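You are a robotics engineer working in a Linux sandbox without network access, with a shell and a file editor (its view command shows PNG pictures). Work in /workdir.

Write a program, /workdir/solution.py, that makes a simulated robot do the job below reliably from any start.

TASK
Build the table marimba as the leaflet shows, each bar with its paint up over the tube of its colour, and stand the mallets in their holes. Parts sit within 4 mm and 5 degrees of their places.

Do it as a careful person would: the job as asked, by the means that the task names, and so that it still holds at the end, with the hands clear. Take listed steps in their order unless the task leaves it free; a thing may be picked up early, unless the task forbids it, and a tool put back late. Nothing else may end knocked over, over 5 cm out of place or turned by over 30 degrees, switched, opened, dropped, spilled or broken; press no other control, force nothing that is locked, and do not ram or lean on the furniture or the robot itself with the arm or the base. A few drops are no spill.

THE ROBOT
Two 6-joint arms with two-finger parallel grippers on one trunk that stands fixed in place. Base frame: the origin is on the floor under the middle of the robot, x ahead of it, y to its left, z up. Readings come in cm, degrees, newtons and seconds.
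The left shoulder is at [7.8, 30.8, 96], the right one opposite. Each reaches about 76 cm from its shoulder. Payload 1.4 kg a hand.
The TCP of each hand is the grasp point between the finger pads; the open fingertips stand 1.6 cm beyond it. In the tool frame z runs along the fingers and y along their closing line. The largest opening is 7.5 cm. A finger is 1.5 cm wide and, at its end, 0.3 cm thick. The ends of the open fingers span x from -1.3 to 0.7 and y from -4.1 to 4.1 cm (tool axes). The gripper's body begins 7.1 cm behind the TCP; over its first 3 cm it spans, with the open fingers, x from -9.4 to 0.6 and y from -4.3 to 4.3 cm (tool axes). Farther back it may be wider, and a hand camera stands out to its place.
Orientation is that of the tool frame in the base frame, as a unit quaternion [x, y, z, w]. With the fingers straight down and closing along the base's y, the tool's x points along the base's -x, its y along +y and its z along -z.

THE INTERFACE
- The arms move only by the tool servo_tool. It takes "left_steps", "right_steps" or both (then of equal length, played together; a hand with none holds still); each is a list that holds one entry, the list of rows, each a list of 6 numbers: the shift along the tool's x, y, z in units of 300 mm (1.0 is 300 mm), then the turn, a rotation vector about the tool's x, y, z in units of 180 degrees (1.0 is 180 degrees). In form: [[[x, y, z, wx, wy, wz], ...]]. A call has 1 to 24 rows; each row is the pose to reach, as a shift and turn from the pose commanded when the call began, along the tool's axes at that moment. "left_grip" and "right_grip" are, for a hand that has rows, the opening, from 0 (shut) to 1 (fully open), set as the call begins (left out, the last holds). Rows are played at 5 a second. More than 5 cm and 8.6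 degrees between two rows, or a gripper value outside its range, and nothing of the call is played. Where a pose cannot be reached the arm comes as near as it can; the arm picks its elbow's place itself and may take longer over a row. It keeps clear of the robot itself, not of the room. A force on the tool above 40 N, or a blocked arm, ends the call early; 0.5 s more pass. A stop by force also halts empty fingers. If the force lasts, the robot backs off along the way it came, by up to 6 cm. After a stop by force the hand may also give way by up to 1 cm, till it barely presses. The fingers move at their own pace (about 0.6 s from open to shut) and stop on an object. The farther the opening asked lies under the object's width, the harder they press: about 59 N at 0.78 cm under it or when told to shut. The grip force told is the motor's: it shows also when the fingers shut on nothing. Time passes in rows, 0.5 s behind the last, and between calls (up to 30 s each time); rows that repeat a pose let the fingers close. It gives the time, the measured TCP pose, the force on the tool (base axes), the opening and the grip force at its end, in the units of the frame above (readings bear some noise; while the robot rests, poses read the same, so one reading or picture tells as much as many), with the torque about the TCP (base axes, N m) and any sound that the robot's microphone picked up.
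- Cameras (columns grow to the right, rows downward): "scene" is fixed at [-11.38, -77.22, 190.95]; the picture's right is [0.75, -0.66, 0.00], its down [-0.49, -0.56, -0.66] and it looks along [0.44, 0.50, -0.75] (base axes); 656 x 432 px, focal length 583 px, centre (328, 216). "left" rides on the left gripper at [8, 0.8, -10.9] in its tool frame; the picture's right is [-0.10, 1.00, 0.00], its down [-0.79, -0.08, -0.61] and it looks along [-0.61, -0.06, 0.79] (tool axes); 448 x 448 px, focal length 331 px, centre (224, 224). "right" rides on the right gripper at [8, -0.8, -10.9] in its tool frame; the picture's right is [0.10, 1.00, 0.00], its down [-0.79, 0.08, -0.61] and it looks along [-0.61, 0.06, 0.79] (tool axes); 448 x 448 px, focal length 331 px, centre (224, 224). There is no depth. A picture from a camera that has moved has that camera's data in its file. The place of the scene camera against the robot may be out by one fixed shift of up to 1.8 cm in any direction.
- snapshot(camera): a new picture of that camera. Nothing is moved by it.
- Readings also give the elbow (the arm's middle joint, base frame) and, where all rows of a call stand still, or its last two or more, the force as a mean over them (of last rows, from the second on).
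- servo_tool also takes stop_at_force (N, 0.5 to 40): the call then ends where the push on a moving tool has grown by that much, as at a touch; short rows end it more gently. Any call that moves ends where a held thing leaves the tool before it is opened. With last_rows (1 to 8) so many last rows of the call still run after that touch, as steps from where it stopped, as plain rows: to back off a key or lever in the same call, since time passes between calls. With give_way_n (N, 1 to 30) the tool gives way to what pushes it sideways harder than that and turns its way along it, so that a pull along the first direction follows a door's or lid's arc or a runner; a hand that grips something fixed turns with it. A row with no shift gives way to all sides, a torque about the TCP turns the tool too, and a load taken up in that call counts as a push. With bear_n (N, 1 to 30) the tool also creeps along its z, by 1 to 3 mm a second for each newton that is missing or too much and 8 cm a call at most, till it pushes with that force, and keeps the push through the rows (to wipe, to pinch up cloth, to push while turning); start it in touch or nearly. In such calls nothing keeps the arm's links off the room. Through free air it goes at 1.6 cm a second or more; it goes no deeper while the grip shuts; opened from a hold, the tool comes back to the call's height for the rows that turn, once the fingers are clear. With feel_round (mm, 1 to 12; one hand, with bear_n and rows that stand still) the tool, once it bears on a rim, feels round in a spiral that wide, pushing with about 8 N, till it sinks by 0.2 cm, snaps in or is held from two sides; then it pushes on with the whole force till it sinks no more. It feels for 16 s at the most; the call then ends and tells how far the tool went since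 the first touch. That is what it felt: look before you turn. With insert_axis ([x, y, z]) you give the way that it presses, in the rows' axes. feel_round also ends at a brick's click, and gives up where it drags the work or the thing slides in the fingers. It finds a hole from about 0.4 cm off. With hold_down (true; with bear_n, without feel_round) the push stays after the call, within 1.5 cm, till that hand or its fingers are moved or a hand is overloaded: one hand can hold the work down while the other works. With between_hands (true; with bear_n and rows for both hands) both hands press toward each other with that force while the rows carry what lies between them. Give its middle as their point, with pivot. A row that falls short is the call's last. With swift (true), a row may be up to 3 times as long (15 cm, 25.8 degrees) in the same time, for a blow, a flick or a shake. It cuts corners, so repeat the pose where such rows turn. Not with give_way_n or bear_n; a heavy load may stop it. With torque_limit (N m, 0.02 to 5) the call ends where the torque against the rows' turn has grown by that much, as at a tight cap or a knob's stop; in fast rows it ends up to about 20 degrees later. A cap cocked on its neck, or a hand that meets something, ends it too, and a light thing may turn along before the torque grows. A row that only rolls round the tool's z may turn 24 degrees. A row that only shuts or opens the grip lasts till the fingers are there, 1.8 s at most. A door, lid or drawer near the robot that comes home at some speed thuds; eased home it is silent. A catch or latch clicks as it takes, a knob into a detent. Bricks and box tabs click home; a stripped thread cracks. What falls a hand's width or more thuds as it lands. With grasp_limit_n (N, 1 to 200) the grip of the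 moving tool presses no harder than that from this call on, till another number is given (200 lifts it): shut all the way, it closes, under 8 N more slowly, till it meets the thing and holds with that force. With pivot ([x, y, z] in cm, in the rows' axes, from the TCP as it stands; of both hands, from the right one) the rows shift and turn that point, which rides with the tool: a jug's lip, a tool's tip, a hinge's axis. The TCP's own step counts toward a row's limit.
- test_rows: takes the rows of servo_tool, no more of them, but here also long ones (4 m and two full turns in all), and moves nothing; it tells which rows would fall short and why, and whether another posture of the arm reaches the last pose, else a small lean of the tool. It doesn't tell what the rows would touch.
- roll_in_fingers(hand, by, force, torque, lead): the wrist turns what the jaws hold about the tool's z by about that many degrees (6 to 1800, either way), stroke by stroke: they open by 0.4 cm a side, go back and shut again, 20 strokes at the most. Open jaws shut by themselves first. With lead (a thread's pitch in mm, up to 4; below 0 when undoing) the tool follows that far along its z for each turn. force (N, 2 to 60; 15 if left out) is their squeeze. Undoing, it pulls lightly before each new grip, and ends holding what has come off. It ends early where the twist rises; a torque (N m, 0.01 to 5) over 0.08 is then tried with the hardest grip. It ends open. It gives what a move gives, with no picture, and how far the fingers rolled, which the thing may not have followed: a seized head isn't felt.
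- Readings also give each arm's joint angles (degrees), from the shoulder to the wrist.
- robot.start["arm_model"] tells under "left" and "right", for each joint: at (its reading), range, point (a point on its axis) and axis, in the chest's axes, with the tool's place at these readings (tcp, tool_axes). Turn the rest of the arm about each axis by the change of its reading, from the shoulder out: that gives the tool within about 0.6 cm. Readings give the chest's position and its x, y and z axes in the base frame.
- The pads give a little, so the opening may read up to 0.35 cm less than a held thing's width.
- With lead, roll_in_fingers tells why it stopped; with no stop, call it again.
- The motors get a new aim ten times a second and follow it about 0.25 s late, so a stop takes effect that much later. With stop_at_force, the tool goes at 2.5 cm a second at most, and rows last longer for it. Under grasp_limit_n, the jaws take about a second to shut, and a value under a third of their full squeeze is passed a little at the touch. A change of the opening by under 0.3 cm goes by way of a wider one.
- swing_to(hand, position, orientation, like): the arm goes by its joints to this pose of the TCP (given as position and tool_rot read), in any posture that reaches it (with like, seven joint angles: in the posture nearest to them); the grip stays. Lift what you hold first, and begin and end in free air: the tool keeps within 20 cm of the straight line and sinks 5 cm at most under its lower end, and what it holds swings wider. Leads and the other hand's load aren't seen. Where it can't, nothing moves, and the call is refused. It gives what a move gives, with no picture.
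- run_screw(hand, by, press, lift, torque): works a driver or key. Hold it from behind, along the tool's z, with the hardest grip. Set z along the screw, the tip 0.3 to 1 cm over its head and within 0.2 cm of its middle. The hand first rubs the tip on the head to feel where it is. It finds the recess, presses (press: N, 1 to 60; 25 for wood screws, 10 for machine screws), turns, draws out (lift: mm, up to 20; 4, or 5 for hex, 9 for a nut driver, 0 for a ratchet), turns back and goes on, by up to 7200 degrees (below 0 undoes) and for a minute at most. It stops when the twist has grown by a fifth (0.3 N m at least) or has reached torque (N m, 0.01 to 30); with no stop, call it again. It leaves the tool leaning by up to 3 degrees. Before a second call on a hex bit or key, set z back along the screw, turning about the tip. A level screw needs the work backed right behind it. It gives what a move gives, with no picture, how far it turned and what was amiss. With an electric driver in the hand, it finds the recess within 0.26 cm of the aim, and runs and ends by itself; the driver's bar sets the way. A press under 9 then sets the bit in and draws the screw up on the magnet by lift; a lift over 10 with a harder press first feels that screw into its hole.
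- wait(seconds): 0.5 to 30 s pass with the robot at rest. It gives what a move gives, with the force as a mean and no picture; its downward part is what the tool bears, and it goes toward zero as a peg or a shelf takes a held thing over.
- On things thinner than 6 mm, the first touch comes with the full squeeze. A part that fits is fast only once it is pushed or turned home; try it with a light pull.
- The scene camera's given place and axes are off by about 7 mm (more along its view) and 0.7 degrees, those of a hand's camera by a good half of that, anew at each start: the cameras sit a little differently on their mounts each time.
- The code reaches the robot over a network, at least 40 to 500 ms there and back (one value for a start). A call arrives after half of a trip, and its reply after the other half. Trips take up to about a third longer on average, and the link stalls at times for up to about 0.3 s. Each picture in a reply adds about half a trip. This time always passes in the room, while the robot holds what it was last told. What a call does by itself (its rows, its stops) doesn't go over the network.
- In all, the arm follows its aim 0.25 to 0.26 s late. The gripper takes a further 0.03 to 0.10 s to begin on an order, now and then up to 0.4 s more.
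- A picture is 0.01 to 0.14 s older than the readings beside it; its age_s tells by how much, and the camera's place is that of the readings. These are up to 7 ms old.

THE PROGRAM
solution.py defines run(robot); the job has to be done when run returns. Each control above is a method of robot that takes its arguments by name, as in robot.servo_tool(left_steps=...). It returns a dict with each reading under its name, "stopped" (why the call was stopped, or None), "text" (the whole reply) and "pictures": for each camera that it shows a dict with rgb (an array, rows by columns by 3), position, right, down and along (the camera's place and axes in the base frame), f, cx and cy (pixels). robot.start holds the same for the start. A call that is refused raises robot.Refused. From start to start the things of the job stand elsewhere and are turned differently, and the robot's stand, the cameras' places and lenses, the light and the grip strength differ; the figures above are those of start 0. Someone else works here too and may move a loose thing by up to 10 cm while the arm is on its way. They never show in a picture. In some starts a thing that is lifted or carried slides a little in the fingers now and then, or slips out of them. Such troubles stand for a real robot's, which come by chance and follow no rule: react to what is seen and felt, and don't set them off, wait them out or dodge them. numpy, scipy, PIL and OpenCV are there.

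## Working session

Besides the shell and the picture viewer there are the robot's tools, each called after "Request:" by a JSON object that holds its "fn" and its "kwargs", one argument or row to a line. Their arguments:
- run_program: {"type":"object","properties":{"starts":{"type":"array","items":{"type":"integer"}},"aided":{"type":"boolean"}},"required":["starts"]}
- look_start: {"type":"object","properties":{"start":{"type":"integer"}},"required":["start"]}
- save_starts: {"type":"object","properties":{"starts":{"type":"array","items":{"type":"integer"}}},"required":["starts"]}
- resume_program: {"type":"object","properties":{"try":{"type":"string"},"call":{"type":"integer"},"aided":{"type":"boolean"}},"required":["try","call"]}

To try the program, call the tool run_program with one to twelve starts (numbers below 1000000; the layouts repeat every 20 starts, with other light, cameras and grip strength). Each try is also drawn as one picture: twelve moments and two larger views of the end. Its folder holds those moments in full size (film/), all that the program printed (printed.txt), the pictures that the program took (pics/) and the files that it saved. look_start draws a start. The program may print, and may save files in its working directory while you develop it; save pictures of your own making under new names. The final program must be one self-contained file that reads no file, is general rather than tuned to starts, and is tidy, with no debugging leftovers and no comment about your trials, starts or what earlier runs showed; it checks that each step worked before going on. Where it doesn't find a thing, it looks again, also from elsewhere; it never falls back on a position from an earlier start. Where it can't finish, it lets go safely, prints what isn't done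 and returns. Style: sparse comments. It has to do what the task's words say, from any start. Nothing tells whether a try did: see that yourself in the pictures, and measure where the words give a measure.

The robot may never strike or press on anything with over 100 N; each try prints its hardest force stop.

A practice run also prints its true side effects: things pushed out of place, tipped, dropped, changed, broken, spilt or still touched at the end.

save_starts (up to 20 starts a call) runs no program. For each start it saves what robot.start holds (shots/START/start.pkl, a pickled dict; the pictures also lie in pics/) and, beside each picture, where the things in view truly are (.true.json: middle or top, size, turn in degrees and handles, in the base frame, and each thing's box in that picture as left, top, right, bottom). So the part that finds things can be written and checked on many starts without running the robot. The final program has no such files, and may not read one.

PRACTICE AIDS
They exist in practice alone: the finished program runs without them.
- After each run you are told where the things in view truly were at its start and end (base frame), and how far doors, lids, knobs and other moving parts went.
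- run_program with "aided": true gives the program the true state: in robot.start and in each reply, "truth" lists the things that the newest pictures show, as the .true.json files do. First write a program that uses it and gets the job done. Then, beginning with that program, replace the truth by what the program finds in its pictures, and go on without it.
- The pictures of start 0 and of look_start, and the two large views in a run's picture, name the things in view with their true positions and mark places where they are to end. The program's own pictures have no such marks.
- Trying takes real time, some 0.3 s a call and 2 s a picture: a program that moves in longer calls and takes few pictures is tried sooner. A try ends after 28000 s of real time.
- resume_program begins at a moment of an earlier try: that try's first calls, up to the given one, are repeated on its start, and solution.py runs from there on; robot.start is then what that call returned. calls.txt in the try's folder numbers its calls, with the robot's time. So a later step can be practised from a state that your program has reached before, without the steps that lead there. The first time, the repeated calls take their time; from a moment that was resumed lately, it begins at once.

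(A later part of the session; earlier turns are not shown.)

```bash
cd /workdir/dev; cat src/c_view.py src/d_belief.py
```

```text
# ---------------------------------------------------------------- pictures

# hue and its spread; the range of saturation; the range of saturation plus brightness against the table (logarithms)
COLOURS = {
    'red': (4, 11, 0.3, 9, 0.5, 9), 'orange': (33, 8, 0.4, 9, 0.85, 9), 'yellow': (55, 8, 0.45, 9, 0.85, 9),
    'green': (145, 20, 0.25, 9, 0.1, 9), 'teal': (180, 11, 0.35, 9, 0.3, 9), 'blue': (207, 11, 0.3, 9, 0, 9),
    'purple': (275, 24, 0.22, 9, -0.2, 9), 'white': (0, 999, -1, 0.3, 0.38, 9), 'felt': (138, 20, 0.18, 9, -0.6, 0.6),
    'wood': (25, 11, 0.22, 0.9, -0.2, 0.95), 'rosewood': (-5, 25, 0.03, 0.5, -0.5, 0.7), 'bamboo': (53, 13, 0.12, 9, -1.5, 0.8),
    'beech': (42, 8, 0.22, 0.7, 0.1, 1.1), 'rubber': (0, 999, -1, 0.28, -9, -0.15),
}

Fit = namedtuple('Fit', 'twist doubt length edges spots colour paint surprise')


def strength(change):
    grey = change.mean(-1)
    return np.sqrt(grey ** 2 + 4 * ((change - grey[..., None]) ** 2).mean(-1))


class View:
    """One picture, with the maps of edges and colours that shapes are matched against."""

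    def __init__(self, picture):
        self.f, self.centre = picture['f'], np.array([picture['cx'], picture['cy']]) - 0.5
        self.image = cv2.GaussianBlur(picture['rgb'].astype(np.float32) + 20, (0, 0), 0.6)
        self.size = np.array(self.image.shape[1::-1])
        self.free = np.ones(self.image.shape[:2], np.uint8)
        self.tint, self.maps = np.zeros(3, np.float32), {}

    def project(self, points):
        return points[..., :2] / np.maximum(points[..., 2:], 0.5) * self.f + self.centre

    def rays(self, pixels):
        return np.c_[(pixels - self.centre) / self.f, np.ones(len(pixels))]

    def shows(self, points, border=4):
        pixels = self.project(points)
        return (points[..., Z] > 2) & (pixels > border).all(-1) & (pixels < self.size - 1 - border).all(-1)

    def index(self, points):
        x, y = np.moveaxis(np.clip(self.project(points) + 0.5, 0, self.size - 1).astype(int), -1, 0)
        return y, x

    def cover(self, points):
        cv2.fillConvexPoly(self.free, cv2.convexHull(self.project(points).astype(np.int32)), 0)

    def neutral(self, chart):
        chart = chart * self.free
        chart[..., [0, -1], :] = chart[..., [0, -1]] = 0
        return chart

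    def colour(self, name, grow=0):
        """From -1 to 1: how much each pixel, or the best one near it, looks like the colour."""
        if grow:
            if (name, grow) not in self.maps:
                self.maps[name, grow] = cv2.dilate(cv2.erode(self.colour(name), np.ones((2, 2))), np.ones((2 * grow + 2,) * 2))
            return self.maps[name, grow]
        if 'hue' not in self.maps:
            r, g, b = cv2.split(np.log(self.image) - self.tint)
            u, v = r - (g + b) / 2, (g - b) * 0.866
            self.maps['hue'] = np.arctan2(v, u) / RAD, np.hypot(u, v), np.hypot(u, v) + np.maximum(np.maximum(r, g), b)
        if name not in self.maps:
            (hue, sat, glow), (mean, spread, s0, s1, l0, l1) = self.maps['hue'], COLOURS[name]
            room = np.minimum(2 * (1.25 - abs((hue - mean + 180) % 360 - 180) / spread), np.minimum(glow - l0, l1 - glow) / 0.12)
            self.maps[name] = self.neutral(np.clip(np.minimum(room, np.minimum(sat - s0, s1 - sat) / 0.07), -1, 1).astype(np.float32))
        return self.maps[name]

    def ridges(self, blur):
        """Edges in eight directions, smeared, less their surroundings."""
        if 'edges' not in self.maps:
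            r, g, b = cv2.split(np.log(self.image))
            slopes = [(cv2.Sobel(c, -1, 1, 0) / 8, cv2.Sobel(c, -1, 0, 1) / 8) for c in ((r + g + b) / 3, (r - b) * 0.8, (r + b - 2 * g) * 0.5)]
            xx, xy, yy = (sum(s[i] * s[j] for s in slopes) for i, j in ((0, 0), (0, 1), (1, 1)))
            across = [np.sqrt(abs(xx * c * c + xy * (2 * c * s) + yy * s * s)) for c, s, _ in ring(1, 0, 16)[:8].tolist()]
            self.maps['edges'] = [np.clip((across[k] - 1.2 * across[k - 4]) / 0.06, 0, 1) * self.free for k in range(8)]
        if blur not in self.maps:
            wide = [cv2.GaussianBlur(cv2.dilate(e, np.ones((2 * blur + 1,) * 2)), (0, 0), blur) for e in self.maps['edges']]
            self.maps[blur] = self.neutral(np.array([w - 0.7 * cv2.blur(w, (14 * blur + 1,) * 2) for w in wide]))
        return self.maps[blur]

    def edges(self, shape, T, others):
        """The shape's edge points in sight: places on it, pixels, normals in the picture, weights."""
        points, steps = shape.outline(inv(T)[:3, 3])
        seen = place(T, points)
        i = np.nonzero(self.shows(seen))[0]
        i = i[~Solids.join([others, shape.solids.moved(T)]).hide(seen[i])]
        pixels = self.project(seen[i])
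        along = (self.project(place(T, points[i] + steps[i] / 100)) - pixels) * 100
        return points[i], pixels, unit(along[:, ::-1] * [1, -1]), np.minimum(norm(along) / 4, 1)

    def spots(self, shape, T, others):
        seen = place(T, shape.spots)
        i = np.nonzero(self.shows(seen))[0]
        return i[~Solids.join([others, shape.solids.moved(T)]).hide(seen[i])]

    def colour_score(self, shape, spots, poses, grow=0):
        """The sum of the spots' likeness to their colours, for each pose."""
        score = np.zeros(len(poses))
        for name in set(shape.colours[spots]):
            score += self.colour(name, grow)[self.index(place(poses, shape.spots[spots][shape.colours[spots] == name]))].sum(1)
        return score

    def match(self, pixels, normals, reach):
        """The way along each normal to the likeliest edge, and that edge's strength."""
        k = np.arange(-reach - 0.5, reach + 0.6, 0.5)
        line = pixels[:, None] + k[:, None] * normals[:, None]
        strip = sum(cv2.remap(self.image, (line + side * normals[:, None, ::-1] * [1, -1]).astype(np.float32), None,
                              cv2.INTER_LINEAR, borderMode=cv2.BORDER_REPLICATE) for side in (-1.2, 0, 1.2))
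        g, k = strength((strip[:, 2:] - strip[:, :-2]) / strip.mean(1, keepdims=True)), k[1:-1]
        peaks = np.where((g[:, 1:-1] >= g[:, 2:]) & (g[:, 1:-1] > g[:, :-2]), g[:, 1:-1], 0)
        j = 1 + (np.minimum(peaks, 0.15 + 0.2 * peaks) * np.exp(-(k[1:-1] / reach) ** 2)).argmax(1)
        i = np.arange(len(pixels))
        left, middle, right = g[i, j - 1], g[i, j], g[i, j + 1]
        return k[j] + np.clip((left - right) / np.minimum(left - 2 * middle + right, -1e-6), -1, 1) / 4, peaks[i, j - 1]

    def slopes(self, T, points, normals):
        """How far each edge point moves along its normal for a small twist of the pose."""
        seen = place(T, points)
        pull = np.c_[normals, -(normals * seen[:, :2]).sum(1) / seen[:, Z]] * self.f / seen[:, 2:] @ T[:3, :3]
        return np.c_[pull, np.cross(points, pull) * RAD]

    def search(self, shape, T, doubt, others, seeded):
        """The twist of the pose, within the doubt, that lays the shape best on the edges and colours."""
        points, _, normals, weights = self.edges(shape, T, others)
        if weights.sum() < 8:
            return np.zeros(6)
        slopes = self.slopes(T, points, normals) * np.sqrt(weights / weights.sum())[:, None]
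        root = np.linalg.cholesky(np.linalg.inv(np.linalg.inv(doubt) + seeded * slopes.T @ slopes / 12))
        reach = np.linalg.norm(slopes @ root)
        i = np.searchsorted(np.cumsum(weights), (np.arange(140) + 0.5) / 140 * weights.sum())
        points, ways = points[i], np.round(np.arctan2(normals[i, 1], normals[i, 0]) / np.pi * 8).astype(int) % 8
        spots = self.spots(shape, T, others)
        best, scale, count = np.zeros((1, 6)), 1.0, 1200 if reach > 5 else 360
        while reach * scale > 0.7:
            tries = np.r_[best, np.repeat(best, count // len(best), 0) + RANDOM.normal(size=(count, 6)) * scale * 1.2]
            poses = T @ exp(tries @ root.T)
            score = 60 * self.ridges(3 if reach * scale > 5 else 1)[(ways, *self.index(place(poses, points)))].mean(1)
            score += self.colour_score(shape, spots, poses) * min(1, 16 / max(len(spots), 1)) - (tries ** 2).sum(1) / 2
            best, scale, count = tries[np.argsort(-score)[:20]], scale * 0.55, 360
        return root @ best[0]

    def fit(self, shape, T, doubt, others, seeded=False):
        """Fits the shape near the pose; None if too little of it is in sight."""
        twist, trust = self.search(shape, T, doubt, others, seeded), np.linalg.inv(doubt)
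        for reach in (4, 3, 2):
            now = T @ exp(twist)
            points, pixels, normals, weights = self.edges(shape, now, others)
            if weights.sum() < 8:
                return None
            gaps, peaks = self.match(pixels, normals, reach)
            slopes, step = self.slopes(now, points, normals), np.zeros(6)
            for _ in range(5):
                w = weights * np.minimum(peaks / 0.1, 1) / (1 + ((gaps - slopes @ step) * 3 / reach) ** 2) ** 2
                known = slopes.T @ (slopes * w[:, None]) + trust
                step = np.linalg.solve(known, slopes.T @ (w * gaps) - trust @ twist)
            twist = log(exp(twist) @ exp(step))
        hits = weights * np.minimum(peaks / 0.08, 1) * (abs(gaps - slopes @ step) < 0.8)
        spots = self.spots(shape, now, others)
        likeness = [self.colour_score(shape, s, now[None])[0] / max(len(s), 2) for s in (spots, spots[shape.colours[spots] == shape.colours[:1]])]
        return Fit(twist, np.linalg.inv(known), weights.sum(), hits.sum() / weights.sum(), len(spots), *likeness, twist @ trust @ twist)

# ---------------------------------------------------------------- what is where

class Belief:
    """A Kalman filter over the errors of the arms, the cameras and the things."""

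    def __init__(self):
        self.nodes, self.P = [], np.zeros((0, 0))

    def add(self, node):
        self.nodes.append(node)
        self.P = np.pad(self.P, (0, 6))
        return slice(len(self.P) - 6, len(self.P))

    def fade(self, slot, keep, noise):
        self.P[slot] *= keep
        self.P[:, slot] *= keep
        self.P[slot, slot] += noise

    def link(self, thing, camera):
        """How the errors bear on the thing's pose as the camera sees it, and the doubt about that pose."""
        A = adjoint(inv(thing.world())) @ (thing.jacobian() - camera.jacobian())
        return A, A @ self.P @ A.T + spread(0.02, 0.12)

    def learn(self, A, doubt, fit):
        gain = self.P @ A.T @ np.linalg.inv(doubt)
        self.P = self.P - gain @ (doubt - fit.doubt) @ gain.T
        self.P = (self.P + self.P.T) / 2
        change = gain @ fit.twist
        for node in self.nodes:
            node.correct(change[node.slot])


def spread(move, rotate):
    return np.diag(np.r_[np.broadcast_to(move, 3), np.broadcast_to(rotate, 3)] ** 2.0)


class Node:
    """A pose that rides on another one."""

    def __init__(self, belief, parent, T, noise):
        self.belief, self.slot = belief, belief.add(self)
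        self.attach(parent, T, noise)

    def attach(self, parent, T, noise):
        self.parent, self.T = parent, T
        self.belief.fade(self.slot, 0, noise)

    def loosen(self, noise):
        self.belief.fade(self.slot, 1, noise)

    def world(self):
        return self.parent.world() @ self.T if self.parent else self.T

    def jacobian(self):
        J = self.parent.jacobian() if self.parent else np.zeros((6, len(self.belief.P)))
        J[:, self.slot] = adjoint(self.world())
        return J

    def correct(self, change):
        self.T = self.T @ exp(change)


class Joints:
    """The tool's pose by the joint readings, their unknown offsets and the play of the first joint."""
    PLAY = 0.17

    def __init__(self, belief, base, q):
        self.belief, self.slot, self.base, self.q = belief, belief.add(self), base, q
        self.offset, self.play = np.zeros(6), 0.0
        belief.fade(self.slot, 0, np.diag([0.7, 0.8, 1.0, 2.5, 2.5, 2.5]) ** 2)

    def move(self, q):
        self.play = np.clip(self.play - (q[0] - self.q[0]), -self.PLAY, self.PLAY)
        self.q = q

    def true(self):
        return self.q + self.offset + [self.play, 0, 0, 0, 0, 0]

    def world(self):
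        return forward(self.base, self.true())

    def jacobian(self):
        J = np.zeros((6, len(self.belief.P)))
        J[:, self.slot] = np.array([adjoint(T)[:, 3 + a] for T, a in zip(joint_frames(self.base, self.true()), JOINT_AXES)]).T
        return J

    def correct(self, change):
        self.offset = self.offset + change


class Thing(Node):
    def __init__(self, belief, kind, number, shape):
        super().__init__(belief, None, np.eye(4), 0)
        self.kind, self.number, self.shape = kind, number, shape
        self.name = f'{PAINTS[number]} {kind}' if kind in ('tube', 'bar') else kind
        self.found, self.seat = False, None

    def set_on(self, parent, T, move, rotate):
        """Attaches it with doubts that are given along the parent's axes."""
        axes = np.kron(np.eye(2), T[:3, :3])
        self.attach(parent, T, axes.T @ spread(move, rotate) @ axes)
        self.found = True
```

```bash
cd /workdir/dev; cat src/e_arm.py src/f_world.py
```

```text
# ---------------------------------------------------------------- arms

FULL_OPENING = 7.5
MOUNT_TURN = {1: (-28.47, -31.36, 91.82), -1: (-30.58, -27.7, 81.12)}
DRAG = np.array([0.28, 1.0, 0.47, 0.45, 0.36, 0.32])  # joint friction: how far each joint trails its command
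SAG = np.array([0, 0.1, 0.2, 0, 0, 0])
JITTER = np.array([0.07, 0.07, 0.15, 0.08, 0.05, 0.05])
SHOULDER = np.eye(6)[1]


def camera_pose(picture):
    return pose(Rotation.from_matrix(np.c_[picture['right'], picture['down'], picture['along']]), picture['position'])


def tool_pose(reply, name):
    return pose(Rotation.from_quat(reply[name + '_tool_rot']), reply[name + '_position'])


def hand_balls(opening, side):
    """Balls (x, y, z, radius) that fill the hand, in the tool's frame."""
    edges = [(0, 1, 4), (1, 2, 5), (3, 8, 8), (4, 5, 3), (5, 7, 5), (11, 10, 6), (0, 10, 4)]
    finger = np.concatenate([np.linspace(FINGER[a], FINGER[b], n) for a, b, n in edges]) + [0, opening / 2, 0]
    body = np.c_[tuple(grid([-0.9, -4.4, -7.9], [-2.9, 0, 2.9], [-7.8, -11]))]
    balls = [np.c_[np.r_[finger, finger * [1, -1, 1]], np.zeros(2 * len(finger))], np.c_[body, np.full(len(body), 1.9)],
             [[8.4, 0.8 * side, -11.4, 1.7], [5.5, 0.4 * side, -12, 1.3], [2.5, 0, -12, 1.5], [-4.4, 0, -15.5, 4.2]]]
    return np.concatenate(balls)


class Arm:
    def __init__(self, belief, start, name):
        self.name, self.side = name, 1 if name == 'left' else -1
        self.base = shift(6, 30 * self.side, 96)
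        self.command = tool_pose(start, name)
        self.mount = exp(np.r_[8, 0.8 * self.side, -10.9, MOUNT_TURN[self.side]])
        self.joints = Joints(belief, self.base, inverse(self.base, self.command)[0])
        self.hand = Node(belief, self.joints, np.eye(4), spread(0.2, 0.3))
        self.camera = Node(belief, self.hand, self.mount, spread(0.4, 0.3))
        self.held, self.fingers_seen, self.lead = None, 0, np.zeros(6)
        self.read(start)

    def read(self, reply):
        self.opening, self.force = reply[self.name + '_width'], np.array(reply[self.name + '_force'])
        self.moved_to(tool_pose(reply, self.name))

    def moved_to(self, reading):
        """Takes a new reading. What the offsets don't explain is known less well the farther the arm went."""
        q = inverse(self.base, reading)[0]
        way = abs(q - self.joints.q).max()
        keep = np.exp(-way / 30 - min(way, 0.5) / 25)
        self.joints.move(q)
        self.hand.T = exp(keep * log(self.hand.T))
        self.hand.belief.fade(self.hand.slot, keep, (1 - keep ** 2) * spread(0.2, 0.3))

    def pose(self):
        return self.hand.world()

    def solve(self, T):
        """True joint angles for true hand poses, and the room to the limits of the motors."""
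        q, room = inverse(self.base, T @ inv(self.hand.T))
        motor = q - self.joints.offset
        room = np.minimum(room, np.minimum(motor - JOINT_LOW, JOINT_HIGH - motor)[..., [0, 1, 3, 4, 5]].min(-1))
        return q, room

    def at(self, q):
        return forward(self.base, q) @ self.hand.T

    def balls(self, T, opening=None):
        """Centres and radii of the balls that fill the arm at a stack of hand poses."""
        hand = hand_balls(self.opening if opening is None else opening, self.side)
        frames = joint_frames(self.base, self.solve(T)[0])
        elbow, wrist, swivel = (frames[k][..., :3, 3] for k in (2, 3, 4))
        links = [swivel, (swivel + wrist) / 2] + [wrist + (elbow - wrist) * t for t in np.linspace(0, 1, 6)]
        return np.concatenate([place(T, hand[:, :3]), np.stack(links, -2)], -2), np.r_[hand[:, 3], [4.2] * len(links)]

    def commands(self, path):
        """Tool poses to command for a path of true joint angles. Each joint's command leads it by its friction."""
        way, true, play = [], self.joints.true(), np.array([self.joints.play, 0, 0, 0, 0, 0])
        for q in path:
            going = abs(q - true) > 0.02
            self.lead, true = np.where(going, np.sign(q - true), self.lead), np.where(going, q, true)
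            play[0] = -Joints.PLAY * self.lead[0] if going[0] else play[0]
            way.append(true - self.joints.offset - play - SAG + self.lead * DRAG)
        return self.commanded(way + way[-1:])

    def commanded(self, way):
        return forward(self.base, np.maximum(way, np.where(np.arange(6) == 2, 4, -999)))

    def nudged(self, turns, rows=1):
        """Commands for small turns of some joints, as steps on the last command; the other joints keep theirs."""
        lead = np.where(abs(turns) > 0.02, np.sign(turns), self.lead)
        q = inverse(self.base, self.command)[0] + 0.85 * (lead - self.lead) * (DRAG + [Joints.PLAY, 0, 0, 0, 0, 0])
        self.lead = lead
        return self.commanded(q + np.outer(np.r_[1:rows + 1, rows] / rows, turns))

    def correction(self, goal, points, slack, dropping=False):
        """The turns of the fewest joints that bring points of the hand to where the goal has them, and the miss in units of slack.

        Joints at rest are locked by their friction, while each that moves adds its jitter.
        If dropping, the shoulder is going to lower the hand later, so what it can mend is no miss.
        """
        T = self.at(self.joints.true() + np.r_[np.zeros((1, 6)), 0.2 * np.eye(6)])
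        errors = np.c_[((place(T, points) - place(goal, points)) / slack[:3]).reshape(7, -1) / len(points) ** 0.5,
                       log(inv(goal) @ T)[:, 3:] / slack[3]]
        error, slopes = errors[0], (errors[1:] - errors[0]) / 0.2
        way = dropping * slopes[1] / norm(slopes[1]) ** 2
        rest, moves = error - error @ way * slopes[1], slopes - np.outer(slopes @ way, slopes[1])
        used = np.array(list(itertools.product((0, 1), [0, 1 - dropping], *[(0, 1)] * 4)))
        turns = -np.linalg.pinv(moves.T * used[:, None], 1e-6) @ rest
        noise = (used + 2 * (turns * self.lead < -0.01)) @ (JITTER * norm(moves)) ** 2
        turns = turns[(norm(rest + turns @ moves) ** 2 + noise).argmin()]
        return turns - (error + turns @ slopes) @ way * SHOULDER, norm(rest)

    def lever(self):
        """How far the hand sinks for a degree of the shoulder."""
        return (self.pose() - self.at(self.joints.true() + SHOULDER))[Z, 3]

# ---------------------------------------------------------------- seeing

TABLE_TINT = np.array([0.04, 0.03, -0.07], np.float32)
LYING = turn(Y, 90)
STANCES = {'mallet': shift(z=MALLET_LEVEL) @ LYING}


class World:
    def __init__(self, robot):
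        self.robot, self.belief = robot, Belief()
        self.arms = [Arm(self.belief, robot.start, name) for name in ('left', 'right')]
        self.table = Node(self.belief, None, shift(z=74.5), spread((0, 0, 1.5), 0))
        self.frame = Thing(self.belief, 'frame', 0, frame_shape())
        self.tubes = [Thing(self.belief, 'tube', k, tube_shape(k)) for k in range(8)]
        self.rails = [Thing(self.belief, 'rail', k, rail_shape()) for k in range(2)]
        self.bars = [Thing(self.belief, 'bar', k, bar_shape(k)) for k in range(8)]
        self.mallets = [Thing(self.belief, 'mallet', k, mallet_shape()) for k in range(2)]
        self.rests = [Thing(self.belief, 'rest', k, rest_shape()) for k in range(2)]
        self.things = [self.frame, *self.tubes, *self.rails, *self.bars, *self.mallets, *self.rests]
        self.tints = {}

    def known(self, but=()):
        return [t for t in self.things if t.found and t not in but]

    def look(self, arm, wanted=()):
        """Takes a picture and updates all that it shows. Returns the things that it showed for certain."""
        picture = self.robot.snapshot(camera=arm.name)['pictures'][arm.name]
        arm.moved_to(camera_pose(picture) @ inv(arm.mount))
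        return self.digest(arm, View(picture), wanted)

    def digest(self, arm, view, wanted):
        self.find_fingers(arm, view)
        self.balance(arm, view)
        seen, eye = [], inv(arm.camera.world())
        shares = {t: view.shows(place(eye @ t.world(), t.shape.edges[::4, 0] if len(t.shape.edges) else t.shape.spots)).mean()
                  for t in self.known()}
        for thing in sorted(shares, key=lambda t: (t is not self.frame, norm((eye @ t.world())[:3, 3]))):
            if shares[thing] > 0.02 and self.measure(arm, view, thing):
                seen.append(thing)
        for thing in wanted:
            if thing not in seen and self.seek(arm, view, thing, seen):
                seen.append(thing)
        return seen

    def find_fingers(self, arm, view):
        """The fingers in the picture tell where the camera sits on the hand."""
        fingers = finger_shape(arm.opening)
        if arm.fingers_seen < 8 and arm.opening > 4 and not arm.held:
            A, doubt = self.belief.link(arm.hand, arm.camera)
            fit = view.fit(fingers, inv(arm.camera.T), doubt, Solids())
            if fit and fit.edges > 0.45:
                self.belief.learn(A, doubt, fit)
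                arm.fingers_seen += 1
        view.fingers = fingers.solids.moved(inv(arm.camera.T), 0.1)
        for points in np.split(fingers.skin, [8, 15, 23, 30]):
            view.cover(place(inv(arm.camera.T), points))
        view.maps.clear()

    def blinds(self, arm, view, thing=None):
        eye = inv(arm.camera.world())
        return Solids.join([view.fingers] + [t.shape.solids.moved(eye @ t.world()) for t in self.known([thing])])

    def on_table(self, arm, view, step, height=0.0):
        """Points of a grid above the table that lie in the picture."""
        x, y = grid(np.arange(26, 86, step), np.arange(-70, 70, step))
        points = np.c_[x, y, np.full(len(x), height)]
        seen = place(inv(arm.camera.world()) @ self.table.world(), points)
        ok = view.shows(seen) & (norm(seen) < 75)
        return points[ok], seen[ok]

    def balance(self, arm, view):
        """Colours are judged against that of the table."""
        points, seen = self.on_table(arm, view, 1.5)
        seen = seen[(points[:, X] > 36) & (points[:, X] < 76) & (abs(points[:, Y]) < 48)]
        seen = seen[~self.blinds(arm, view).hide(seen)]
        if len(seen) > 60 or arm.name not in self.tints:
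            samples = view.image[view.index(seen)] if len(seen) > 60 else view.image[view.free > 0]
            self.tints[arm.name] = np.median(np.log(samples), 0) - TABLE_TINT
        view.tint = self.tints[arm.name]

    def believable(self, fit):
        return bool(fit and fit.length > 15 and fit.surprise < 40 and fit.edges + 0.1 * min(fit.colour, 0) > 0.36 + 1.2 / fit.length ** 0.5)

    def convincing(self, thing, fit):
        return (self.believable(fit) and fit.length > 45 and fit.spots >= 0.3 * len(thing.shape.spots) and fit.colour > 0
                and fit.paint > 0 and fit.edges + 0.2 * fit.colour > 0.55 + 2.2 / fit.length ** 0.5)

    def measure(self, arm, view, thing):
        A, doubt = self.belief.link(thing, arm.camera)
        fit = view.fit(thing.shape, inv(arm.camera.world()) @ thing.world(), doubt, self.blinds(arm, view, thing))
        if self.believable(fit):
            self.belief.learn(A, doubt, fit)
            return fit

    def guesses(self, arm, view, thing, stance, seen):
        """The few poses on the table at which the thing's colours fit the picture best."""
        camera = inv(self.table.world()) @ arm.camera.world()
        shape, round_one = thing.shape, thing.kind == 'tube'
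        points = self.on_table(arm, view, 0.5 if round_one else 0.8, shape.spots[:, Z].max() if round_one else 0)[0]
        points = points[norm(points - camera[:3, 3]) < (70 if thing is self.frame else 55)]
        if not len(points):
            return []
        taken = Solids.join([t.shape.fences.moved(inv(self.table.world()) @ t.world()) for t in seen if t.kind == thing.kind])
        x, y, _ = points[taken.distance((points * [1, 1, 0] + stance[:3, 3] + [0, 0, 0.3])[:, None], 0) > 1].T
        grow = 7 if thing is self.frame else 1
        yaws = {'frame': np.arange(-40, 41, 4), 'tube': [0], 'rail': np.arange(-90, 90, 2), 'mallet': np.arange(0, 360, 6)}
        yaws = yaws.get(thing.kind, np.arange(-90, 90, 6))
        facing = np.arctan2(y - camera[Y, 3], x - camera[X, 3]) / RAD * round_one
        places = inv(camera) @ shift(x, y) @ turn(Z, facing)
        spots = np.arange(len(shape.spots))
        if round_one:
            spots = spots[~shape.solids.moved(shift(15, 0, -25)).hide(shape.spots + [15, 0, -25])]
        rare = spots[shape.colours[spots] == shape.colours[0]] if thing.kind != 'frame' else spots
        stances = turn(Z, yaws) @ stance
        scores = np.zeros((len(yaws), len(x)), np.float32)
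        for k, T in enumerate(stances):
            few = np.nonzero(view.colour_score(shape, rare[::max(1, len(rare) // 4)], places @ T, grow) > 0.5)[0]
            scores[k, few] = view.colour_score(shape, spots, places[few] @ T, grow) + 0.3 * view.colour_score(shape, spots, places[few] @ T).clip(0)
        best = []
        while len(best) < 3 and scores.max(initial=0) > 0.3 * len(spots):
            k, i = np.unravel_index(scores.argmax(), scores.shape)
            best.append(camera @ places[i] @ stances[k])
            scores[:, np.hypot(x - x[i], y - y[i]) < 2] = 0
        return best

    def seek(self, arm, view, thing, seen):
        """Looks for the thing anywhere on the table."""
        eye = inv(arm.camera.world())
        others = Solids.join([view.fingers] + [t.shape.solids.moved(eye @ t.world()) for t in seen])
        before = thing.parent, thing.T, thing.found, self.belief.P.copy()
        best = None
        for T in self.guesses(arm, view, thing, STANCES.get(thing.kind, np.eye(4)), seen):
            thing.set_on(self.table, T, (3, 3, 0.03), (0.2, 0.2, 0 if thing.kind == 'tube' else 10))
            A, doubt = self.belief.link(thing, arm.camera)
            fit = view.fit(thing.shape, eye @ thing.world(), doubt, others, seeded=True)
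            if self.convincing(thing, fit):
                twin = [t for t in self.known([thing]) if t.kind == thing.kind
                        and norm(t.world()[:3, 3] - (thing.world() @ exp(fit.twist))[:3, 3]) < 1.5]
                if not twin and (best is None or fit.edges + fit.colour > best[1].edges + best[1].colour):
                    best = T, fit
        thing.parent, thing.T, thing.found, self.belief.P = before
        if best:
            thing.set_on(self.table, best[0], (3, 3, 0.03), (0.2, 0.2, 0 if thing.kind == 'tube' else 10))
            self.belief.learn(*self.belief.link(thing, arm.camera), best[1])
            return best[1]
```

```bash
cd /workdir/dev; cat src/g_motion.py src/h_hands.py; cat hooks.py x3.py
```

```text
# ---------------------------------------------------------------- moving

class Trouble(Exception):
    """A step did not work as planned."""


def eased(count):
    t = np.arange(1, count + 1) / count
    return (t + t * t * (3 - 2 * t)) / 2


def gap_between(A, B):
    d = log(inv(A) @ B)
    return norm(d[..., :3]), norm(d[..., 3:])


class Rig(World):
    def play(self, moves, grips=None, **options):
        """Plays commanded poses, {arm: stack}. Returns False if the robot stopped short."""
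        length = max(map(len, moves.values()))
        ways = {arm: np.concatenate([[arm.command], way] + [way[-1:]] * (length - len(way))) for arm, way in moves.items()}
        splits = np.ceil(np.max([np.array(gap_between(w[:-1], w[1:])) / [[4.6], [8]] for w in ways.values()], (0, 1)) + 1e-6)
        ways = {arm: np.concatenate([between(a, b, np.arange(1, n + 1) / n) for a, b, n in zip(w, w[1:], splits)])
                for arm, w in ways.items()}
        for rows in np.array_split(np.arange(int(splits.sum())), np.ceil(splits.sum() / 24)):
            call = {arm.name + '_steps': [(log(inv(arm.command) @ way[rows]) / np.repeat([30, 180], 3)).tolist()]
                    for arm, way in ways.items()}
            call.update({arm.name + '_grip': float(np.clip(w / FULL_OPENING, 0, 1)) for arm, w in (grips or {}).items()})
            reply = self.robot.servo_tool(**call, **options)
            short = bool(reply['stopped']) or 'as far as' in reply['text'] or 'now the measured' in reply['text']
            for arm in self.arms:
                arm.read(reply)
                if arm in ways:
                    arm.command = tool_pose(reply, arm.name) if short else ways[arm][rows[-1]]
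            if short:
                return False
        return True

    def follow(self, paths, grips=None, **options):
        """Follows paths of true joint angles, {arm: stack}."""
        return self.play({arm: arm.commands(path) for arm, path in paths.items()}, grips, **options)

    def glide(self, goals, pace=1.5, grips=None, **options):
        """Moves hands along straight lines, through one goal or a list of them."""
        goals = {arm: np.concatenate([[arm.pose()], np.reshape(g, (-1, 4, 4))]) for arm, g in goals.items()}
        counts = np.max([np.array(gap_between(g[:-1], g[1:])) / [[pace], [3 * pace]] for g in goals.values()], (0, 1))
        paths = {}
        for arm, g in goals.items():
            paths[arm], room = arm.solve(np.concatenate([between(a, b, eased(int(n) + 1)) for a, b, n in zip(g, g[1:], counts)]))
            if room.min() < min(0, arm.solve(g[0])[1] - 0.5):
                raise Trouble(f'the {arm.name} arm cannot reach that far')
        return self.follow(paths, grips, **options)

    def settle(self, goals, slack, points=None, above=0.0, tries=6):
        """Small moves in free air till the hands are at their goals, or a drop of the shoulder by a height away from them."""
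        points = points or {arm: np.zeros((1, 3)) for arm in goals}
        for _ in range(tries):
            moves = {}
            for arm, goal in goals.items():
                turns, miss = arm.correction(goal, points[arm], slack, above > 0)
                if above:
                    lift = above / arm.lever()
                    turns[1] = 0 if 0.35 * lift < turns[1] < 1.8 * lift else turns[1] - lift
                if miss > 1 and abs(turns).max() > 0.02 or above and turns[1]:
                    moves[arm] = arm.nudged(turns)
            if not moves:
                return True
            self.play(moves)
        return False

    def grip(self, grips, **options):
        self.play({arm: np.array([arm.command] * 3) for arm in grips}, grips, **options)

    def obstacles(self, but=()):
        things = [t for t in self.known(but) if not any(t is arm.held for arm in self.arms)]
        return Solids.join([t.shape.fences.moved(t.world()) for t in things])

    def clearance(self, arm, poses, obstacles, opening=None, load=None, ground=1):
        """The gap between the arm, with its load, and all else, at each hand pose."""
        centres, radii = arm.balls(poses, opening)
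        if load:
            points = load.shape.outline(np.array([99.0, 0, 0]))[0][::5]
            centres = np.concatenate([centres, place(poses @ load.T, points)], 1)
            radii = np.r_[radii, np.zeros(len(points))]
        return np.minimum(obstacles.distance(centres, radii), ground * ((centres[..., Z] - radii).min(1) - self.table.T[Z, 3]))

    def apart(self, arm, poses, other_pose=None):
        """The gap to the other arm."""
        other = self.arms[arm is self.arms[0]]
        mine, theirs = arm.balls(poses), other.balls((other.pose() if other_pose is None else other_pose).reshape(-1, 4, 4))
        a, b = np.nonzero(mine[1])[0], np.nonzero(theirs[1])[0]
        return (norm(mine[0][:, a, None] - theirs[0][:, None, b]) - mine[1][a, None] - theirs[1][b]).min((1, 2))

    def raised(self, arm, T, height):
        """The pose lifted to a height, and drawn in toward the shoulder as far as the reach demands."""
        inward = unit((arm.base - T)[:3, 3] * [1, 1, 0])
        poses = shift(*(np.outer([0, 1, 2, 4, 6, 9, -3, -6], inward) + [0, 0, max(height - T[Z, 3], 0)]).T) @ T
        ok = arm.solve(poses)[1] > 1
        return poses[ok.argmax()] if ok.any() else T

    def route(self, arm, goal, opening=None):
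        """The lowest path of joint angles to the goal that keeps clear of everything, or None."""
        start, obstacles, best = arm.pose(), self.obstacles(), (-0.4, None)
        opening = max(arm.opening, opening or 0)
        ends = self.clearance(arm, np.array([start, goal]), obstacles, opening, arm.held)
        low = min(start[Z, 3], goal[Z, 3])
        for height in [0, *np.arange(low + 2.5, 112, 2.5)]:
            up, over = self.raised(arm, start, height), self.raised(arm, goal, height)
            legs = [arm.solve(between(a, b, np.linspace(0, 1, 2 + int(gap_between(a, b)[0]))))[0] for a, b in ((start, up), (over, goal))]
            count = int(max(gap_between(up, over)[0] * 1.2, abs(legs[1][0] - legs[0][-1]).max() / 2)) + 2
            path = np.r_[legs[0], np.linspace(legs[0][-1], legs[1][0], count), legs[1]]
            poses = arm.at(path)
            steps = np.array(gap_between(poses[:-1], poses[1:]))
            way = np.r_[0, np.cumsum(np.maximum(steps[0], steps[1] / 2))]
            wanted = np.minimum(2.2, np.minimum(ends[0] + 0.3 * np.maximum(way - 3, 0), ends[1] + 0.3 * np.maximum(way[-1] - way - 3, 0)))
            spare = min((self.clearance(arm, poses, obstacles, opening, arm.held) - wanted).min(), self.apart(arm, poses).min() - 2)
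            if spare > best[0]:
                slow = np.minimum(np.minimum(way, way[-1] - way) / 5 + 0.4, 1)
                time = np.r_[0, np.cumsum(np.diff(way) / slow[1:])] + 1e-9 * np.arange(len(way))
                rows = int(time[-1] / 3.2) + 1
                best = spare, np.array([np.interp(np.arange(1, rows + 1) / rows * time[-1], time, q) for q in path.T]).T
            if spare > -0.15:
                break
        return best[1]

    def travel(self, arm, goal, opening=None):
        path = self.route(arm, goal, opening) if arm.solve(goal)[1] > 0 else None
        if path is None:
            raise Trouble(f'no free way for the {arm.name} arm')
        if not self.follow({arm: path}, None if opening is None else {arm: opening}):
            raise Trouble(f'the {arm.name} arm was stopped on its way')

    def park(self, arm):
        goal = shift(30, 42 * arm.side, 100) @ reaching(15 * arm.side, 0)
        if gap_between(arm.pose(), goal)[0] > 5:
            self.travel(arm, goal)

    def take_turn(self, arm):
        self.park(self.arms[arm is self.arms[0]])

    def view_from(self, arm, x, y, z, tilt, wanted=(), swing=0.0):
        self.take_turn(arm)
        heading = np.arctan2(y - arm.base[Y, 3], x - arm.base[X, 3]) / RAD * 0.6 + swing
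        poses = shift(x, y, z) @ reaching(heading, np.arange(tilt, 60))
        self.travel(arm, poses[(arm.solve(poses)[1] > 4).argmax()], 0)
        return self.look(arm, wanted)

    def missing(self):
        return [t for t in self.things if not t.found]

    def viewpoints(self):
        """Arms and hand places (x, y, z, tilt) that together show the table, the most telling ones first."""
        x0, y0 = self.frame.T[:2, 3] if self.frame.found else (62, 3)
        rounds = (((-10, 14, 97, 10), (-24, 10, 95, -5), (-26, 36, 97, -5), (-10, 35, 94, 5)),
                  ((-31, 20, 94, -12), (-30, 46, 94, -12), (-18, 50, 96, 0), (-18, 25, 97, 0), (-4, 28, 95, 20), (-18, 0, 99, 0)),
                  ((-12, 48, 100, 15), (-33, 33, 101, -15), (-32, 4, 98, -15), (-8, 5, 100, 25), (-22, 56, 102, 0)))
        return [[(arm, x0 + x, y0 + y * arm.side, z, tilt) for arm in self.arms[::-1] for x, y, z, tilt in views] for views in rounds]

    def survey(self):
        for arm in self.arms:
            self.digest(arm, View(self.robot.start['pictures'][arm.name]), [])
        self.view_from(self.arms[1], 47, -9, 100, 5, [self.frame])
        first, *later = self.viewpoints()
        for view in first:
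            self.view_from(*view, self.missing())
        for view in later[0][::-1] + later[1]:
            if self.missing():
                self.view_from(*view, self.missing())


# ---------------------------------------------------------------- taking and putting

Plan = namedtuple('Plan', 'score arm hold goal')
WIDTHS = {'tube': 2 * COLLAR_RADIUS, 'bar': BAR_WIDTH, 'mallet': 1.0, 'rail': 0.3}
OPENINGS = {'tube': 5.6, 'bar': 5.2, 'mallet': 2.8, 'rail': 2.0}


def likenesses(thing):
    """The turns that leave the thing looking the same."""
    return turn(Z, np.arange(0, 360, 180 if thing.kind in ('bar', 'rail') else 10))


def tip_drop(tilt):
    """How far the lowest point of the fingers lies under the TCP."""
    return 1.6 * np.cos(tilt * RAD) + 0.55 * abs(np.sin(tilt * RAD))


def holds(thing):
    """Hand poses in the thing's frame, and what speaks against each."""
    if thing.kind == 'tube':
        tilt = np.arange(0, 63, 4.0)
        return shift(z=TUBE_HEIGHT[thing.number] - COLLAR / 2 + 0.1) @ reaching(0, tilt) @ shift(z=-0.9), abs(tilt - 25) / 100
    if thing.kind == 'bar':
        tilt, back = grid(np.arange(0, 51, 5.0), np.arange(0, BAR_LENGTH[thing.number] / 2 - 2, 1.25))
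        return shift(-back, 0, 0.2 + tip_drop(tilt)) @ reaching(0, tilt) @ shift(z=0), abs(tilt - 25) / 100 + back / 25


class Hands(Rig):
    def ease(self, arm, poses, obstacles=None, opening=None):
        """From 0 to 1: how well the arm can work at each pose; below 0 where it cannot."""
        flat = poses.reshape(-1, 4, 4)
        score = np.minimum(np.minimum(arm.solve(flat)[1], arm.solve(shift(z=2.5) @ flat)[1] + 1) / 12 - 0.1, 1)
        i = np.nonzero(score > 0)[0]
        if obstacles is not None and len(i):
            gaps = np.min([self.clearance(arm, shift(z=up) @ flat[i], obstacles, opening, ground=5) for up in (0, 1.5)], 0)
            score[i] = np.minimum(score[i], gaps / 0.8 - 0.1)
        return score.reshape(poses.shape[:-2])

    def plan(self, thing, start, goal, arms, slack=0.0):
        """The best way to take the thing at one pose and to let go of it at another, or None."""
        grips, costs = holds(thing)
        alike, obstacles, best = likenesses(thing), self.obstacles([thing]), None
        for arm in arms:
            there = self.ease(arm, (shift(z=slack) @ goal @ alike)[:, None] @ grips, obstacles, WIDTHS[thing.kind] + 0.4)
            usable = np.nonzero(there.max(0) > 0)[0]
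            if not len(usable):
                continue
            there = there[:, usable]
            here = self.ease(arm, (start @ alike)[:, None] @ grips[usable], obstacles, OPENINGS[thing.kind])
            here, there = (e - np.where(e > 0, abs(arm.solve((T @ alike)[:, None] @ grips[usable])[0][..., 4:]).sum(-1) / 1500 * e, 0)
                           for e, T in ((here, start), (there, goal)))
            least = np.minimum(here.max(0), there.max(0))
            scores = np.where(least > 0, 1 + least + 0.2 * (here.max(0) + there.max(0)) - costs[usable], -9)
            k = scores.argmax()
            if least[k] > 0 and (best is None or scores[k] > best.score):
                taken, put = alike[here[:, k].argmax()], alike[there[:, k].argmax()]
                best = Plan(scores[k], arm, taken @ grips[usable[k]], goal @ put @ inv(taken))
        return best

    def hover(self, arm, T, height):
        """The pose raised by the height, or by as much of it as the arm can reach."""
        poses = shift(z=np.linspace(height, 0, 9)) @ T
        return poses[(arm.solve(poses)[1] > 1).argmax()]

    def watch(self, arm, thing):
        """Looks, and makes sure that the thing is about where it was."""
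        before = thing.world()
        if thing not in self.look(arm, [] if arm.held else [thing]):
            raise Trouble(f'the {thing.name} is not in sight')
        if gap_between(before, thing.world())[0] > 1.5:
            raise Trouble(f'the {thing.name} has moved')

    def take(self, arm, thing, hold):
        opening = OPENINGS[thing.kind]
        self.take_turn(arm)
        self.travel(arm, self.hover(arm, thing.world() @ hold, 5), opening)
        thing.loosen(adjoint(inv(shift(*-thing.T[:3, 3]) @ thing.T)) @ spread((0.3, 0.3, 0), (0, 0, 0)) @ adjoint(inv(shift(*-thing.T[:3, 3]) @ thing.T)).T)
        self.watch(arm, thing)
        self.glide({arm: shift(z=2) @ thing.world() @ hold})
        self.watch(arm, thing)
        self.settle({arm: shift(z=1.5) @ thing.world() @ hold}, 0.3)
        self.glide({arm: shift(z=0.3) @ thing.world() @ hold}, 1)
        self.look(arm)
        self.settle({arm: thing.world() @ hold}, 0.1)
        self.grip({arm: 0})
        if abs(arm.opening - WIDTHS[thing.kind] + 0.15) > 0.35:
            raise Trouble(f'the {thing.name} is not between the fingers')
        T = inv(arm.pose()) @ thing.world()
        thing.set_on(arm.hand, shift(y=-place(T, hold[:3, 3])[Y]) @ T, 0.2, 2.5)
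        arm.held = thing
        self.glide({arm: self.hover(arm, arm.pose(), 2.5)}, 1)
        self.watch(arm, thing)
# ================= development hooks (not part of the final program)
import pickle as _pk, time as _tm, os as _os, traceback as _tb
np.set_printoptions(suppress=True, precision=2, linewidth=220)
DEV = dict(calls=0, pics=0, t=0, f=None)
def say(*a):
    if DEV['f'] is None: DEV['f'] = open('log.txt', 'a', buffering=1)
    print(f"[{DEV['calls']} t={DEV['t']:.0f}]", *a, file=DEV['f'])
def get_state(w):
    ix = {id(n): k for k, n in enumerate(w.belief.nodes)}
    def enc(v): return ('node', ix[id(v)]) if id(v) in ix else ('val', v)
    def st(o): return {k: enc(v) for k, v in o.__dict__.items() if k not in ('belief', 'shape', 'slot')}
    return _pk.dumps(dict(P=w.belief.P, nodes=[st(n) for n in w.belief.nodes], arms=[st(a) for a in w.arms], extra={k: getattr(w, k) for k in ('tints', 'region') if hasattr(w, k)}))
def set_state(w, s):
    s = _pk.loads(s); n = len(s['P']); w.belief.P[:] = 0; w.belief.P[:n, :n] = s['P']
    for o, d in list(zip(w.belief.nodes, s['nodes'])) + list(zip(w.arms, s['arms'])):
        for k, (kind, v) in d.items(): setattr(o, k, w.belief.nodes[v] if kind == 'node' else v)
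    w.__dict__.update(s['extra'])
class Spy:
    def __init__(s, robot): s.r = robot; s.start = robot.start; s.Refused = robot.Refused; s.last = None
    def __getattr__(s, name):
        def call(**kw):
            r = getattr(s.r, name)(**kw); DEV['calls'] += 1; DEV['t'] = r.get('t', DEV['t']); s.last = r
            if name == 'snapshot': DEV['pic'] = r['pictures'][kw['camera']]; DEV['truth'] = r.get('truth')
            else:
                DEV['reply'] = r
                for l in r['text'].split('\n'):
                    if l and not (l.startswith(('t:', 'left_', 'right_', 'chest')) or 'joints allow' in l): say('   >>', l)
            return r
        return call
_digest, _measure, _seek, _fit, _follow = World.digest, World.measure, World.seek, View.fit, Rig.follow
def _f(s, shape, T, doubt, others, seeded=False):
    f = _fit(s, shape, T, doubt, others, seeded); s.__dict__.setdefault('fits', []).append((shape, T, f, seeded)); return f
View.fit = _f
def fits_text(w, view, seen):
    names = {id(t.shape): ('+' if t in seen else '-') + t.name for t in w.things}
    return ' | '.join(f"{'?' * sd}{names.get(id(s), 'fing')} {f.length:.0f} e{f.edges:.2f} c{f.colour:.1f}/{f.paint:.1f}/{f.spots} s{f.surprise:.0f}" for s, T, f, sd in view.__dict__.get('fits', []) if f and (not sd or f.edges > .5))
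def _d(w, arm, view, wanted):
    if DEV.get('offline'): return _digest(w, arm, view, wanted)
    _os.makedirs('st', exist_ok=True); n = DEV['pics']; DEV['pics'] += 1; before = get_state(w); t0 = _tm.process_time(); p0 = arm.pose()
    seen = _digest(w, arm, view, wanted)
    pic = dict(DEV.get('pic') or w.robot.start['pictures'][arm.name]); pic['rgb'] = cv2.imencode('.png', pic['rgb'])[1]
    _pk.dump(dict(before=before, after=get_state(w), arm=arm.name, pic=pic, wanted=[w.things.index(t) for t in wanted], seen=[w.things.index(t) for t in seen], truth=DEV.get('truth'), calls=DEV['calls']), open(f'st/{n}.pkl', 'wb'))
    say(f'PIC {n} {arm.name} at', arm.pose()[:3, 3], 'corr', log(inv(p0) @ arm.pose()), f'{_tm.process_time() - t0:.1f}s', fits_text(w, view, seen))
    return seen
World.digest = _d
def _fo(w, paths, grips=None, **o):
    q0 = {a: a.joints.true() for a in paths}
    ok = _follow(w, paths, grips, **o)
    for a, p in paths.items():
        g = a.at(p[-1]); last = p[-1] - (p[-2] if len(p) > 1 else q0[a])
        say(f'mv {a.name} n={len(p)} to', g[:3, 3], 'err', a.pose()[:3, 3] - g[:3, 3], 'dq', a.joints.true() - p[-1], 'last', last, 'F', a.force, 'w', a.opening, '' if ok else 'SHORT')
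    return ok
Rig.follow = _fo
def checkpoint(w, tag):
    _os.makedirs('ck', exist_ok=True); _pk.dump(get_state(w), open(f"ck/{DEV['calls']}.pkl", 'wb')); say('CHECKPOINT', DEV['calls'], tag)
def resume(w, folder):
    """restores the checkpoint whose arm readings match robot.start"""
    import glob
    best = None
    for f in glob.glob(folder + '/ck/*.pkl'):
        s = _pk.load(open(f, 'rb')); set_state(w, s)
        d = sum(abs(a.joints.q - inverse(a.base, tool_pose(w.robot.start, a.name))[0]).sum() for a in w.arms)
        if best is None or d < best[0]: best = (d, f, s)
    set_state(w, best[2]); DEV['calls'] = int(_os.path.basename(best[1])[:-4]); say('RESUMED', best[:2])
    for a in w.arms: a.read(w.robot.start)
def listing(w):
    for t in w.things:
        T = t.world(); say('   ', t.name, t.found, T[:3, 3], 'yaw %.1f' % yaw_of(T))
    for a in w.arms: say('   ', a.name, 'off', a.joints.offset, 'cam', log(inv(a.mount) @ a.camera.T), 'sd', np.sqrt(np.diag(a.hand.belief.P)[a.joints.slot]))
    say('    table', w.table.T[2, 3])
def carry_to(w, arm, thing, seat, up):
    return w.frame.world() @ shift(z=up) @ seat @ inv(thing.T)
def off(w, thing, seat):
    return log(inv(shift(*seat[:3,3])) @ inv(w.frame.world()) @ thing.world() @ inv(shift(*-seat[:3,3]) @ seat))
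def tube(w, t):
    k = t.number; seat = shift(0, SLOT_Y[k], SHELF_TOP + COLLAR - TUBE_HEIGHT[k]); entry = TUBE_HEIGHT[k] - COLLAR
    t0 = _tm.process_time()
    p = w.plan(t, t.world(), w.frame.world() @ seat, w.arms, 1.8)
    if not p: say('NO PLAN', t.name); return
    arm = p.arm; seat = inv(w.frame.world()) @ p.goal
    say('PLAN', t.name, arm.name, p.score, 'tilt', 180 - lean_of(p.hold), 'pick q', arm.solve(t.world() @ p.hold), 'put q', arm.solve(p.goal @ p.hold), _tm.process_time() - t0)
    w.take(arm, t, p.hold); say('HELD', log(t.T @ p.hold))
    w.travel(arm, w.hover(arm, carry_to(w, arm, t, seat, entry), 1.8)); t.loosen(spread(.05, .5)); w.frame.loosen(spread((.05,.05,0),(0,0,.1)))
    w.watch(arm, t); say('HELD', log(t.T @ p.hold), 'off', off(w, t, seat))
    foot = t.T[:3, 3]
    w.glide({arm: carry_to(w, arm, t, seat, entry + .6)}); w.watch(arm, t); say('off', off(w, t, seat))
    for i in range(3):
        ok = w.settle({arm: carry_to(w, arm, t, seat, entry + .4)}, .06, 4, t.T[:3, 3]); o = off(w, t, seat); w.watch(arm, t); say('settled', ok, o, 'seen', off(w, t, seat))
        if norm(off(w, t, seat)[:2]) < .07: break
    w.glide({arm: carry_to(w, arm, t, seat, entry - .7)}, .5); o = off(w, t, seat); say('DOWN', t.name, o, 'depth', entry - o[2], 'F', arm.force)
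    w.look(arm); o = off(w, t, seat); say('seen', o)
    if entry - o[2] < .3:
        ax = arm.command[:3, :3].T @ [0, 0, -1]
        r = w.robot.servo_tool(**{arm.name + '_steps': [[[0] * 6] * 2]}, bear_n=10, feel_round=4, insert_axis=ax.tolist()); arm.read(r); arm.command = tool_pose(r, arm.name)
        w.frame.loosen(spread((.1,.1,0),(0,0,.3))); t.loosen(spread(.1, 2)); w.look(arm); o = off(w, t, seat); say('FELT', o, 'depth', entry - o[2])
    if o[2] > 1.9: w.glide({arm: carry_to(w, arm, t, seat, 1.75)}, 1); say('deep', off(w, t, seat), arm.force)
    w.grip({arm: 5.2}); arm.held = None; t.set_on(w.frame, seat, (.05, .05, .3), (1, 1, 0)); t.seat = seat; w.frame.loosen(spread((.1,.1,0),(0,0,.3)))
    w.glide({arm: w.raised(arm, arm.pose() @ shift(z=-2), arm.pose()[2, 3] + 3)}); seen = w.look(arm); say('RESULT', t.name, t in seen, off(w, t, seat))
def run(robot):
    w = Hands(Spy(robot))
    try:
        w.survey(); listing(w); checkpoint(w, 'survey')
        print('missing', [t.name for t in w.missing()])
        for k in (0, 1, 3, 2, 7, 5, 6, 4):
            if w.tubes[k].found: tube(w, w.tubes[k])
        for a in w.arms: w.park(a)
    except Exception:
        say(_tb.format_exc()); print(_tb.format_exc()[-300:])
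```

View /workdir/start0/pics/000_scene.png

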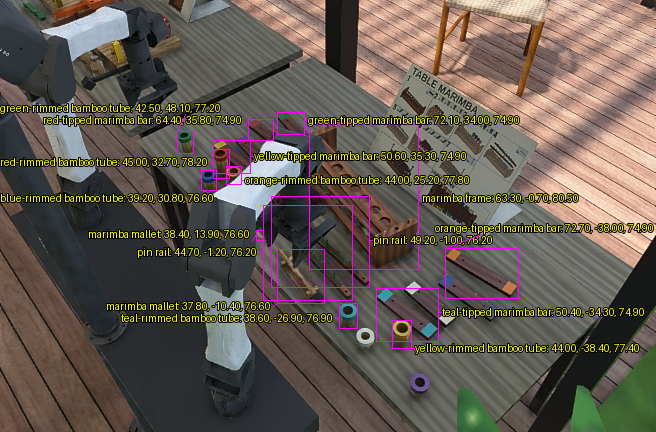

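```bash
cd /workdir/dev; cat pv.py lay.py ed.py build.py; ls ../runs | tail -30; ls ../runs/008_start0
```

```text
"""pv.py RUN n n n [-r]: overlays of logged pictures (-r: digest again with the current code)"""
import sys,pickle,time,glob
exec(open('/workdir/dev/m.py').read()); exec(open('/workdir/dev/hooks.py').read()); DEV['offline']=True
from mont import mont
from show import overlay
class R: pass
_r=R(); _r.start=pickle.load(open('/workdir/shots/0/start.pkl','rb'))
import builtins
def say(*a): print(*a)
def load(run,n,when='after'):
    d=pickle.load(open(f'/workdir/runs/{run}/st/{n}.pkl','rb')); w=Hands(_r); set_state(w,d[when]); pic=dict(d['pic']); pic['rgb']=cv2.imdecode(pic['rgb'],1)
    a=w.arms[d['arm']=='right']; return w,a,View(pic),d
def picture(run,n,redo=False,s=2):
    w,a,v,d=load(run,n,'before' if redo else 'after')
    if redo:
        t0=time.time(); seen=w.digest(a,v,[w.things[i] for i in d['wanted']]); print(n,f'{time.time()-t0:.1f}s',fits_text(w,v,seen))
    else: seen=[w.things[i] for i in d['seen']]; a.fingers_seen=99; w.find_fingers(a,v)
    eye=inv(a.camera.world())
    im=overlay(v,[(t.shape,eye@t.world(),w.blinds(a,v,t),(0,255,0) if t in seen else (255,0,255)) for t in w.known()],s)
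    cv2.putText(im,f'{run} {n}',(5,20),0,.6,(255,255,0),1); return im
if __name__=='__main__':
    redo='-r' in sys.argv; s=1 if '-s' in sys.argv else 2; ims=[]
    for x in sys.argv[1:]:
        if '_start' in x: run=x
        elif x[0]!='-': ims.append(picture(run,int(x),redo,s))
    mont(ims,'/workdir/tmp/a.png',4 if s==1 else 2,1)
import json,glob,numpy as np
def layout(k):
    T={}
    for f in glob.glob(f'/workdir/shots/{k}/pics/*.true.json'):
        for t in json.load(open(f))['things']:
            T[(t['name'],tuple(t['centre']))]=t
    return list(T.values())
def sub(f,a,b,n=1):
    import glob
    f=glob.glob(f'/workdir/dev/src/{f}*')[0] if len(f)==1 else '/workdir/dev/'+f
    s=open(f).read(); assert a in s,(f,a); open(f,'w').write(s.replace(a,b,n))
def cut(f,a,b,new):
    """replaces from a up to (not including) b"""
    import glob
    f=glob.glob(f'/workdir/dev/src/{f}*')[0] if len(f)==1 else '/workdir/dev/'+f
    s=open(f).read(); i=s.index(a); j=s.index(b,i+1) if b else len(s); open(f,'w').write(s[:i]+new+s[j:])
import glob,sys
def source(): return ''.join(open(f).read() for f in sorted(glob.glob('/workdir/dev/src/[a-z]_*.py')))
open('/workdir/dev/m.py','w').write(source())
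if len(sys.argv)>1:
    s=source()
    if sys.argv[1]!='final': s+='\n\n'+open('/workdir/dev/hooks.py').read()+'\n\n'+''.join(open('/workdir/dev/'+f).read() for f in sys.argv[1:] if f!='dev')
    open('/workdir/solution.py','w').write(s)
005_start7
006_start0
006_start13
006_start14
006_start8
007_start0
007_start1
007_start2
007_start3
007_start4
007_start5
007_start6
007_start7
008_start0
008_start13
008_start14
008_start3
008_start5
008_start8
009_start0
009_start1
009_start2
009_start3
010_start0
011_start0
011_start1
012_start0
013_start0
013_start1
013_start2
calls.txt
ck
film
film.png
log.txt
pics
printed.txt
solution.py
st
```

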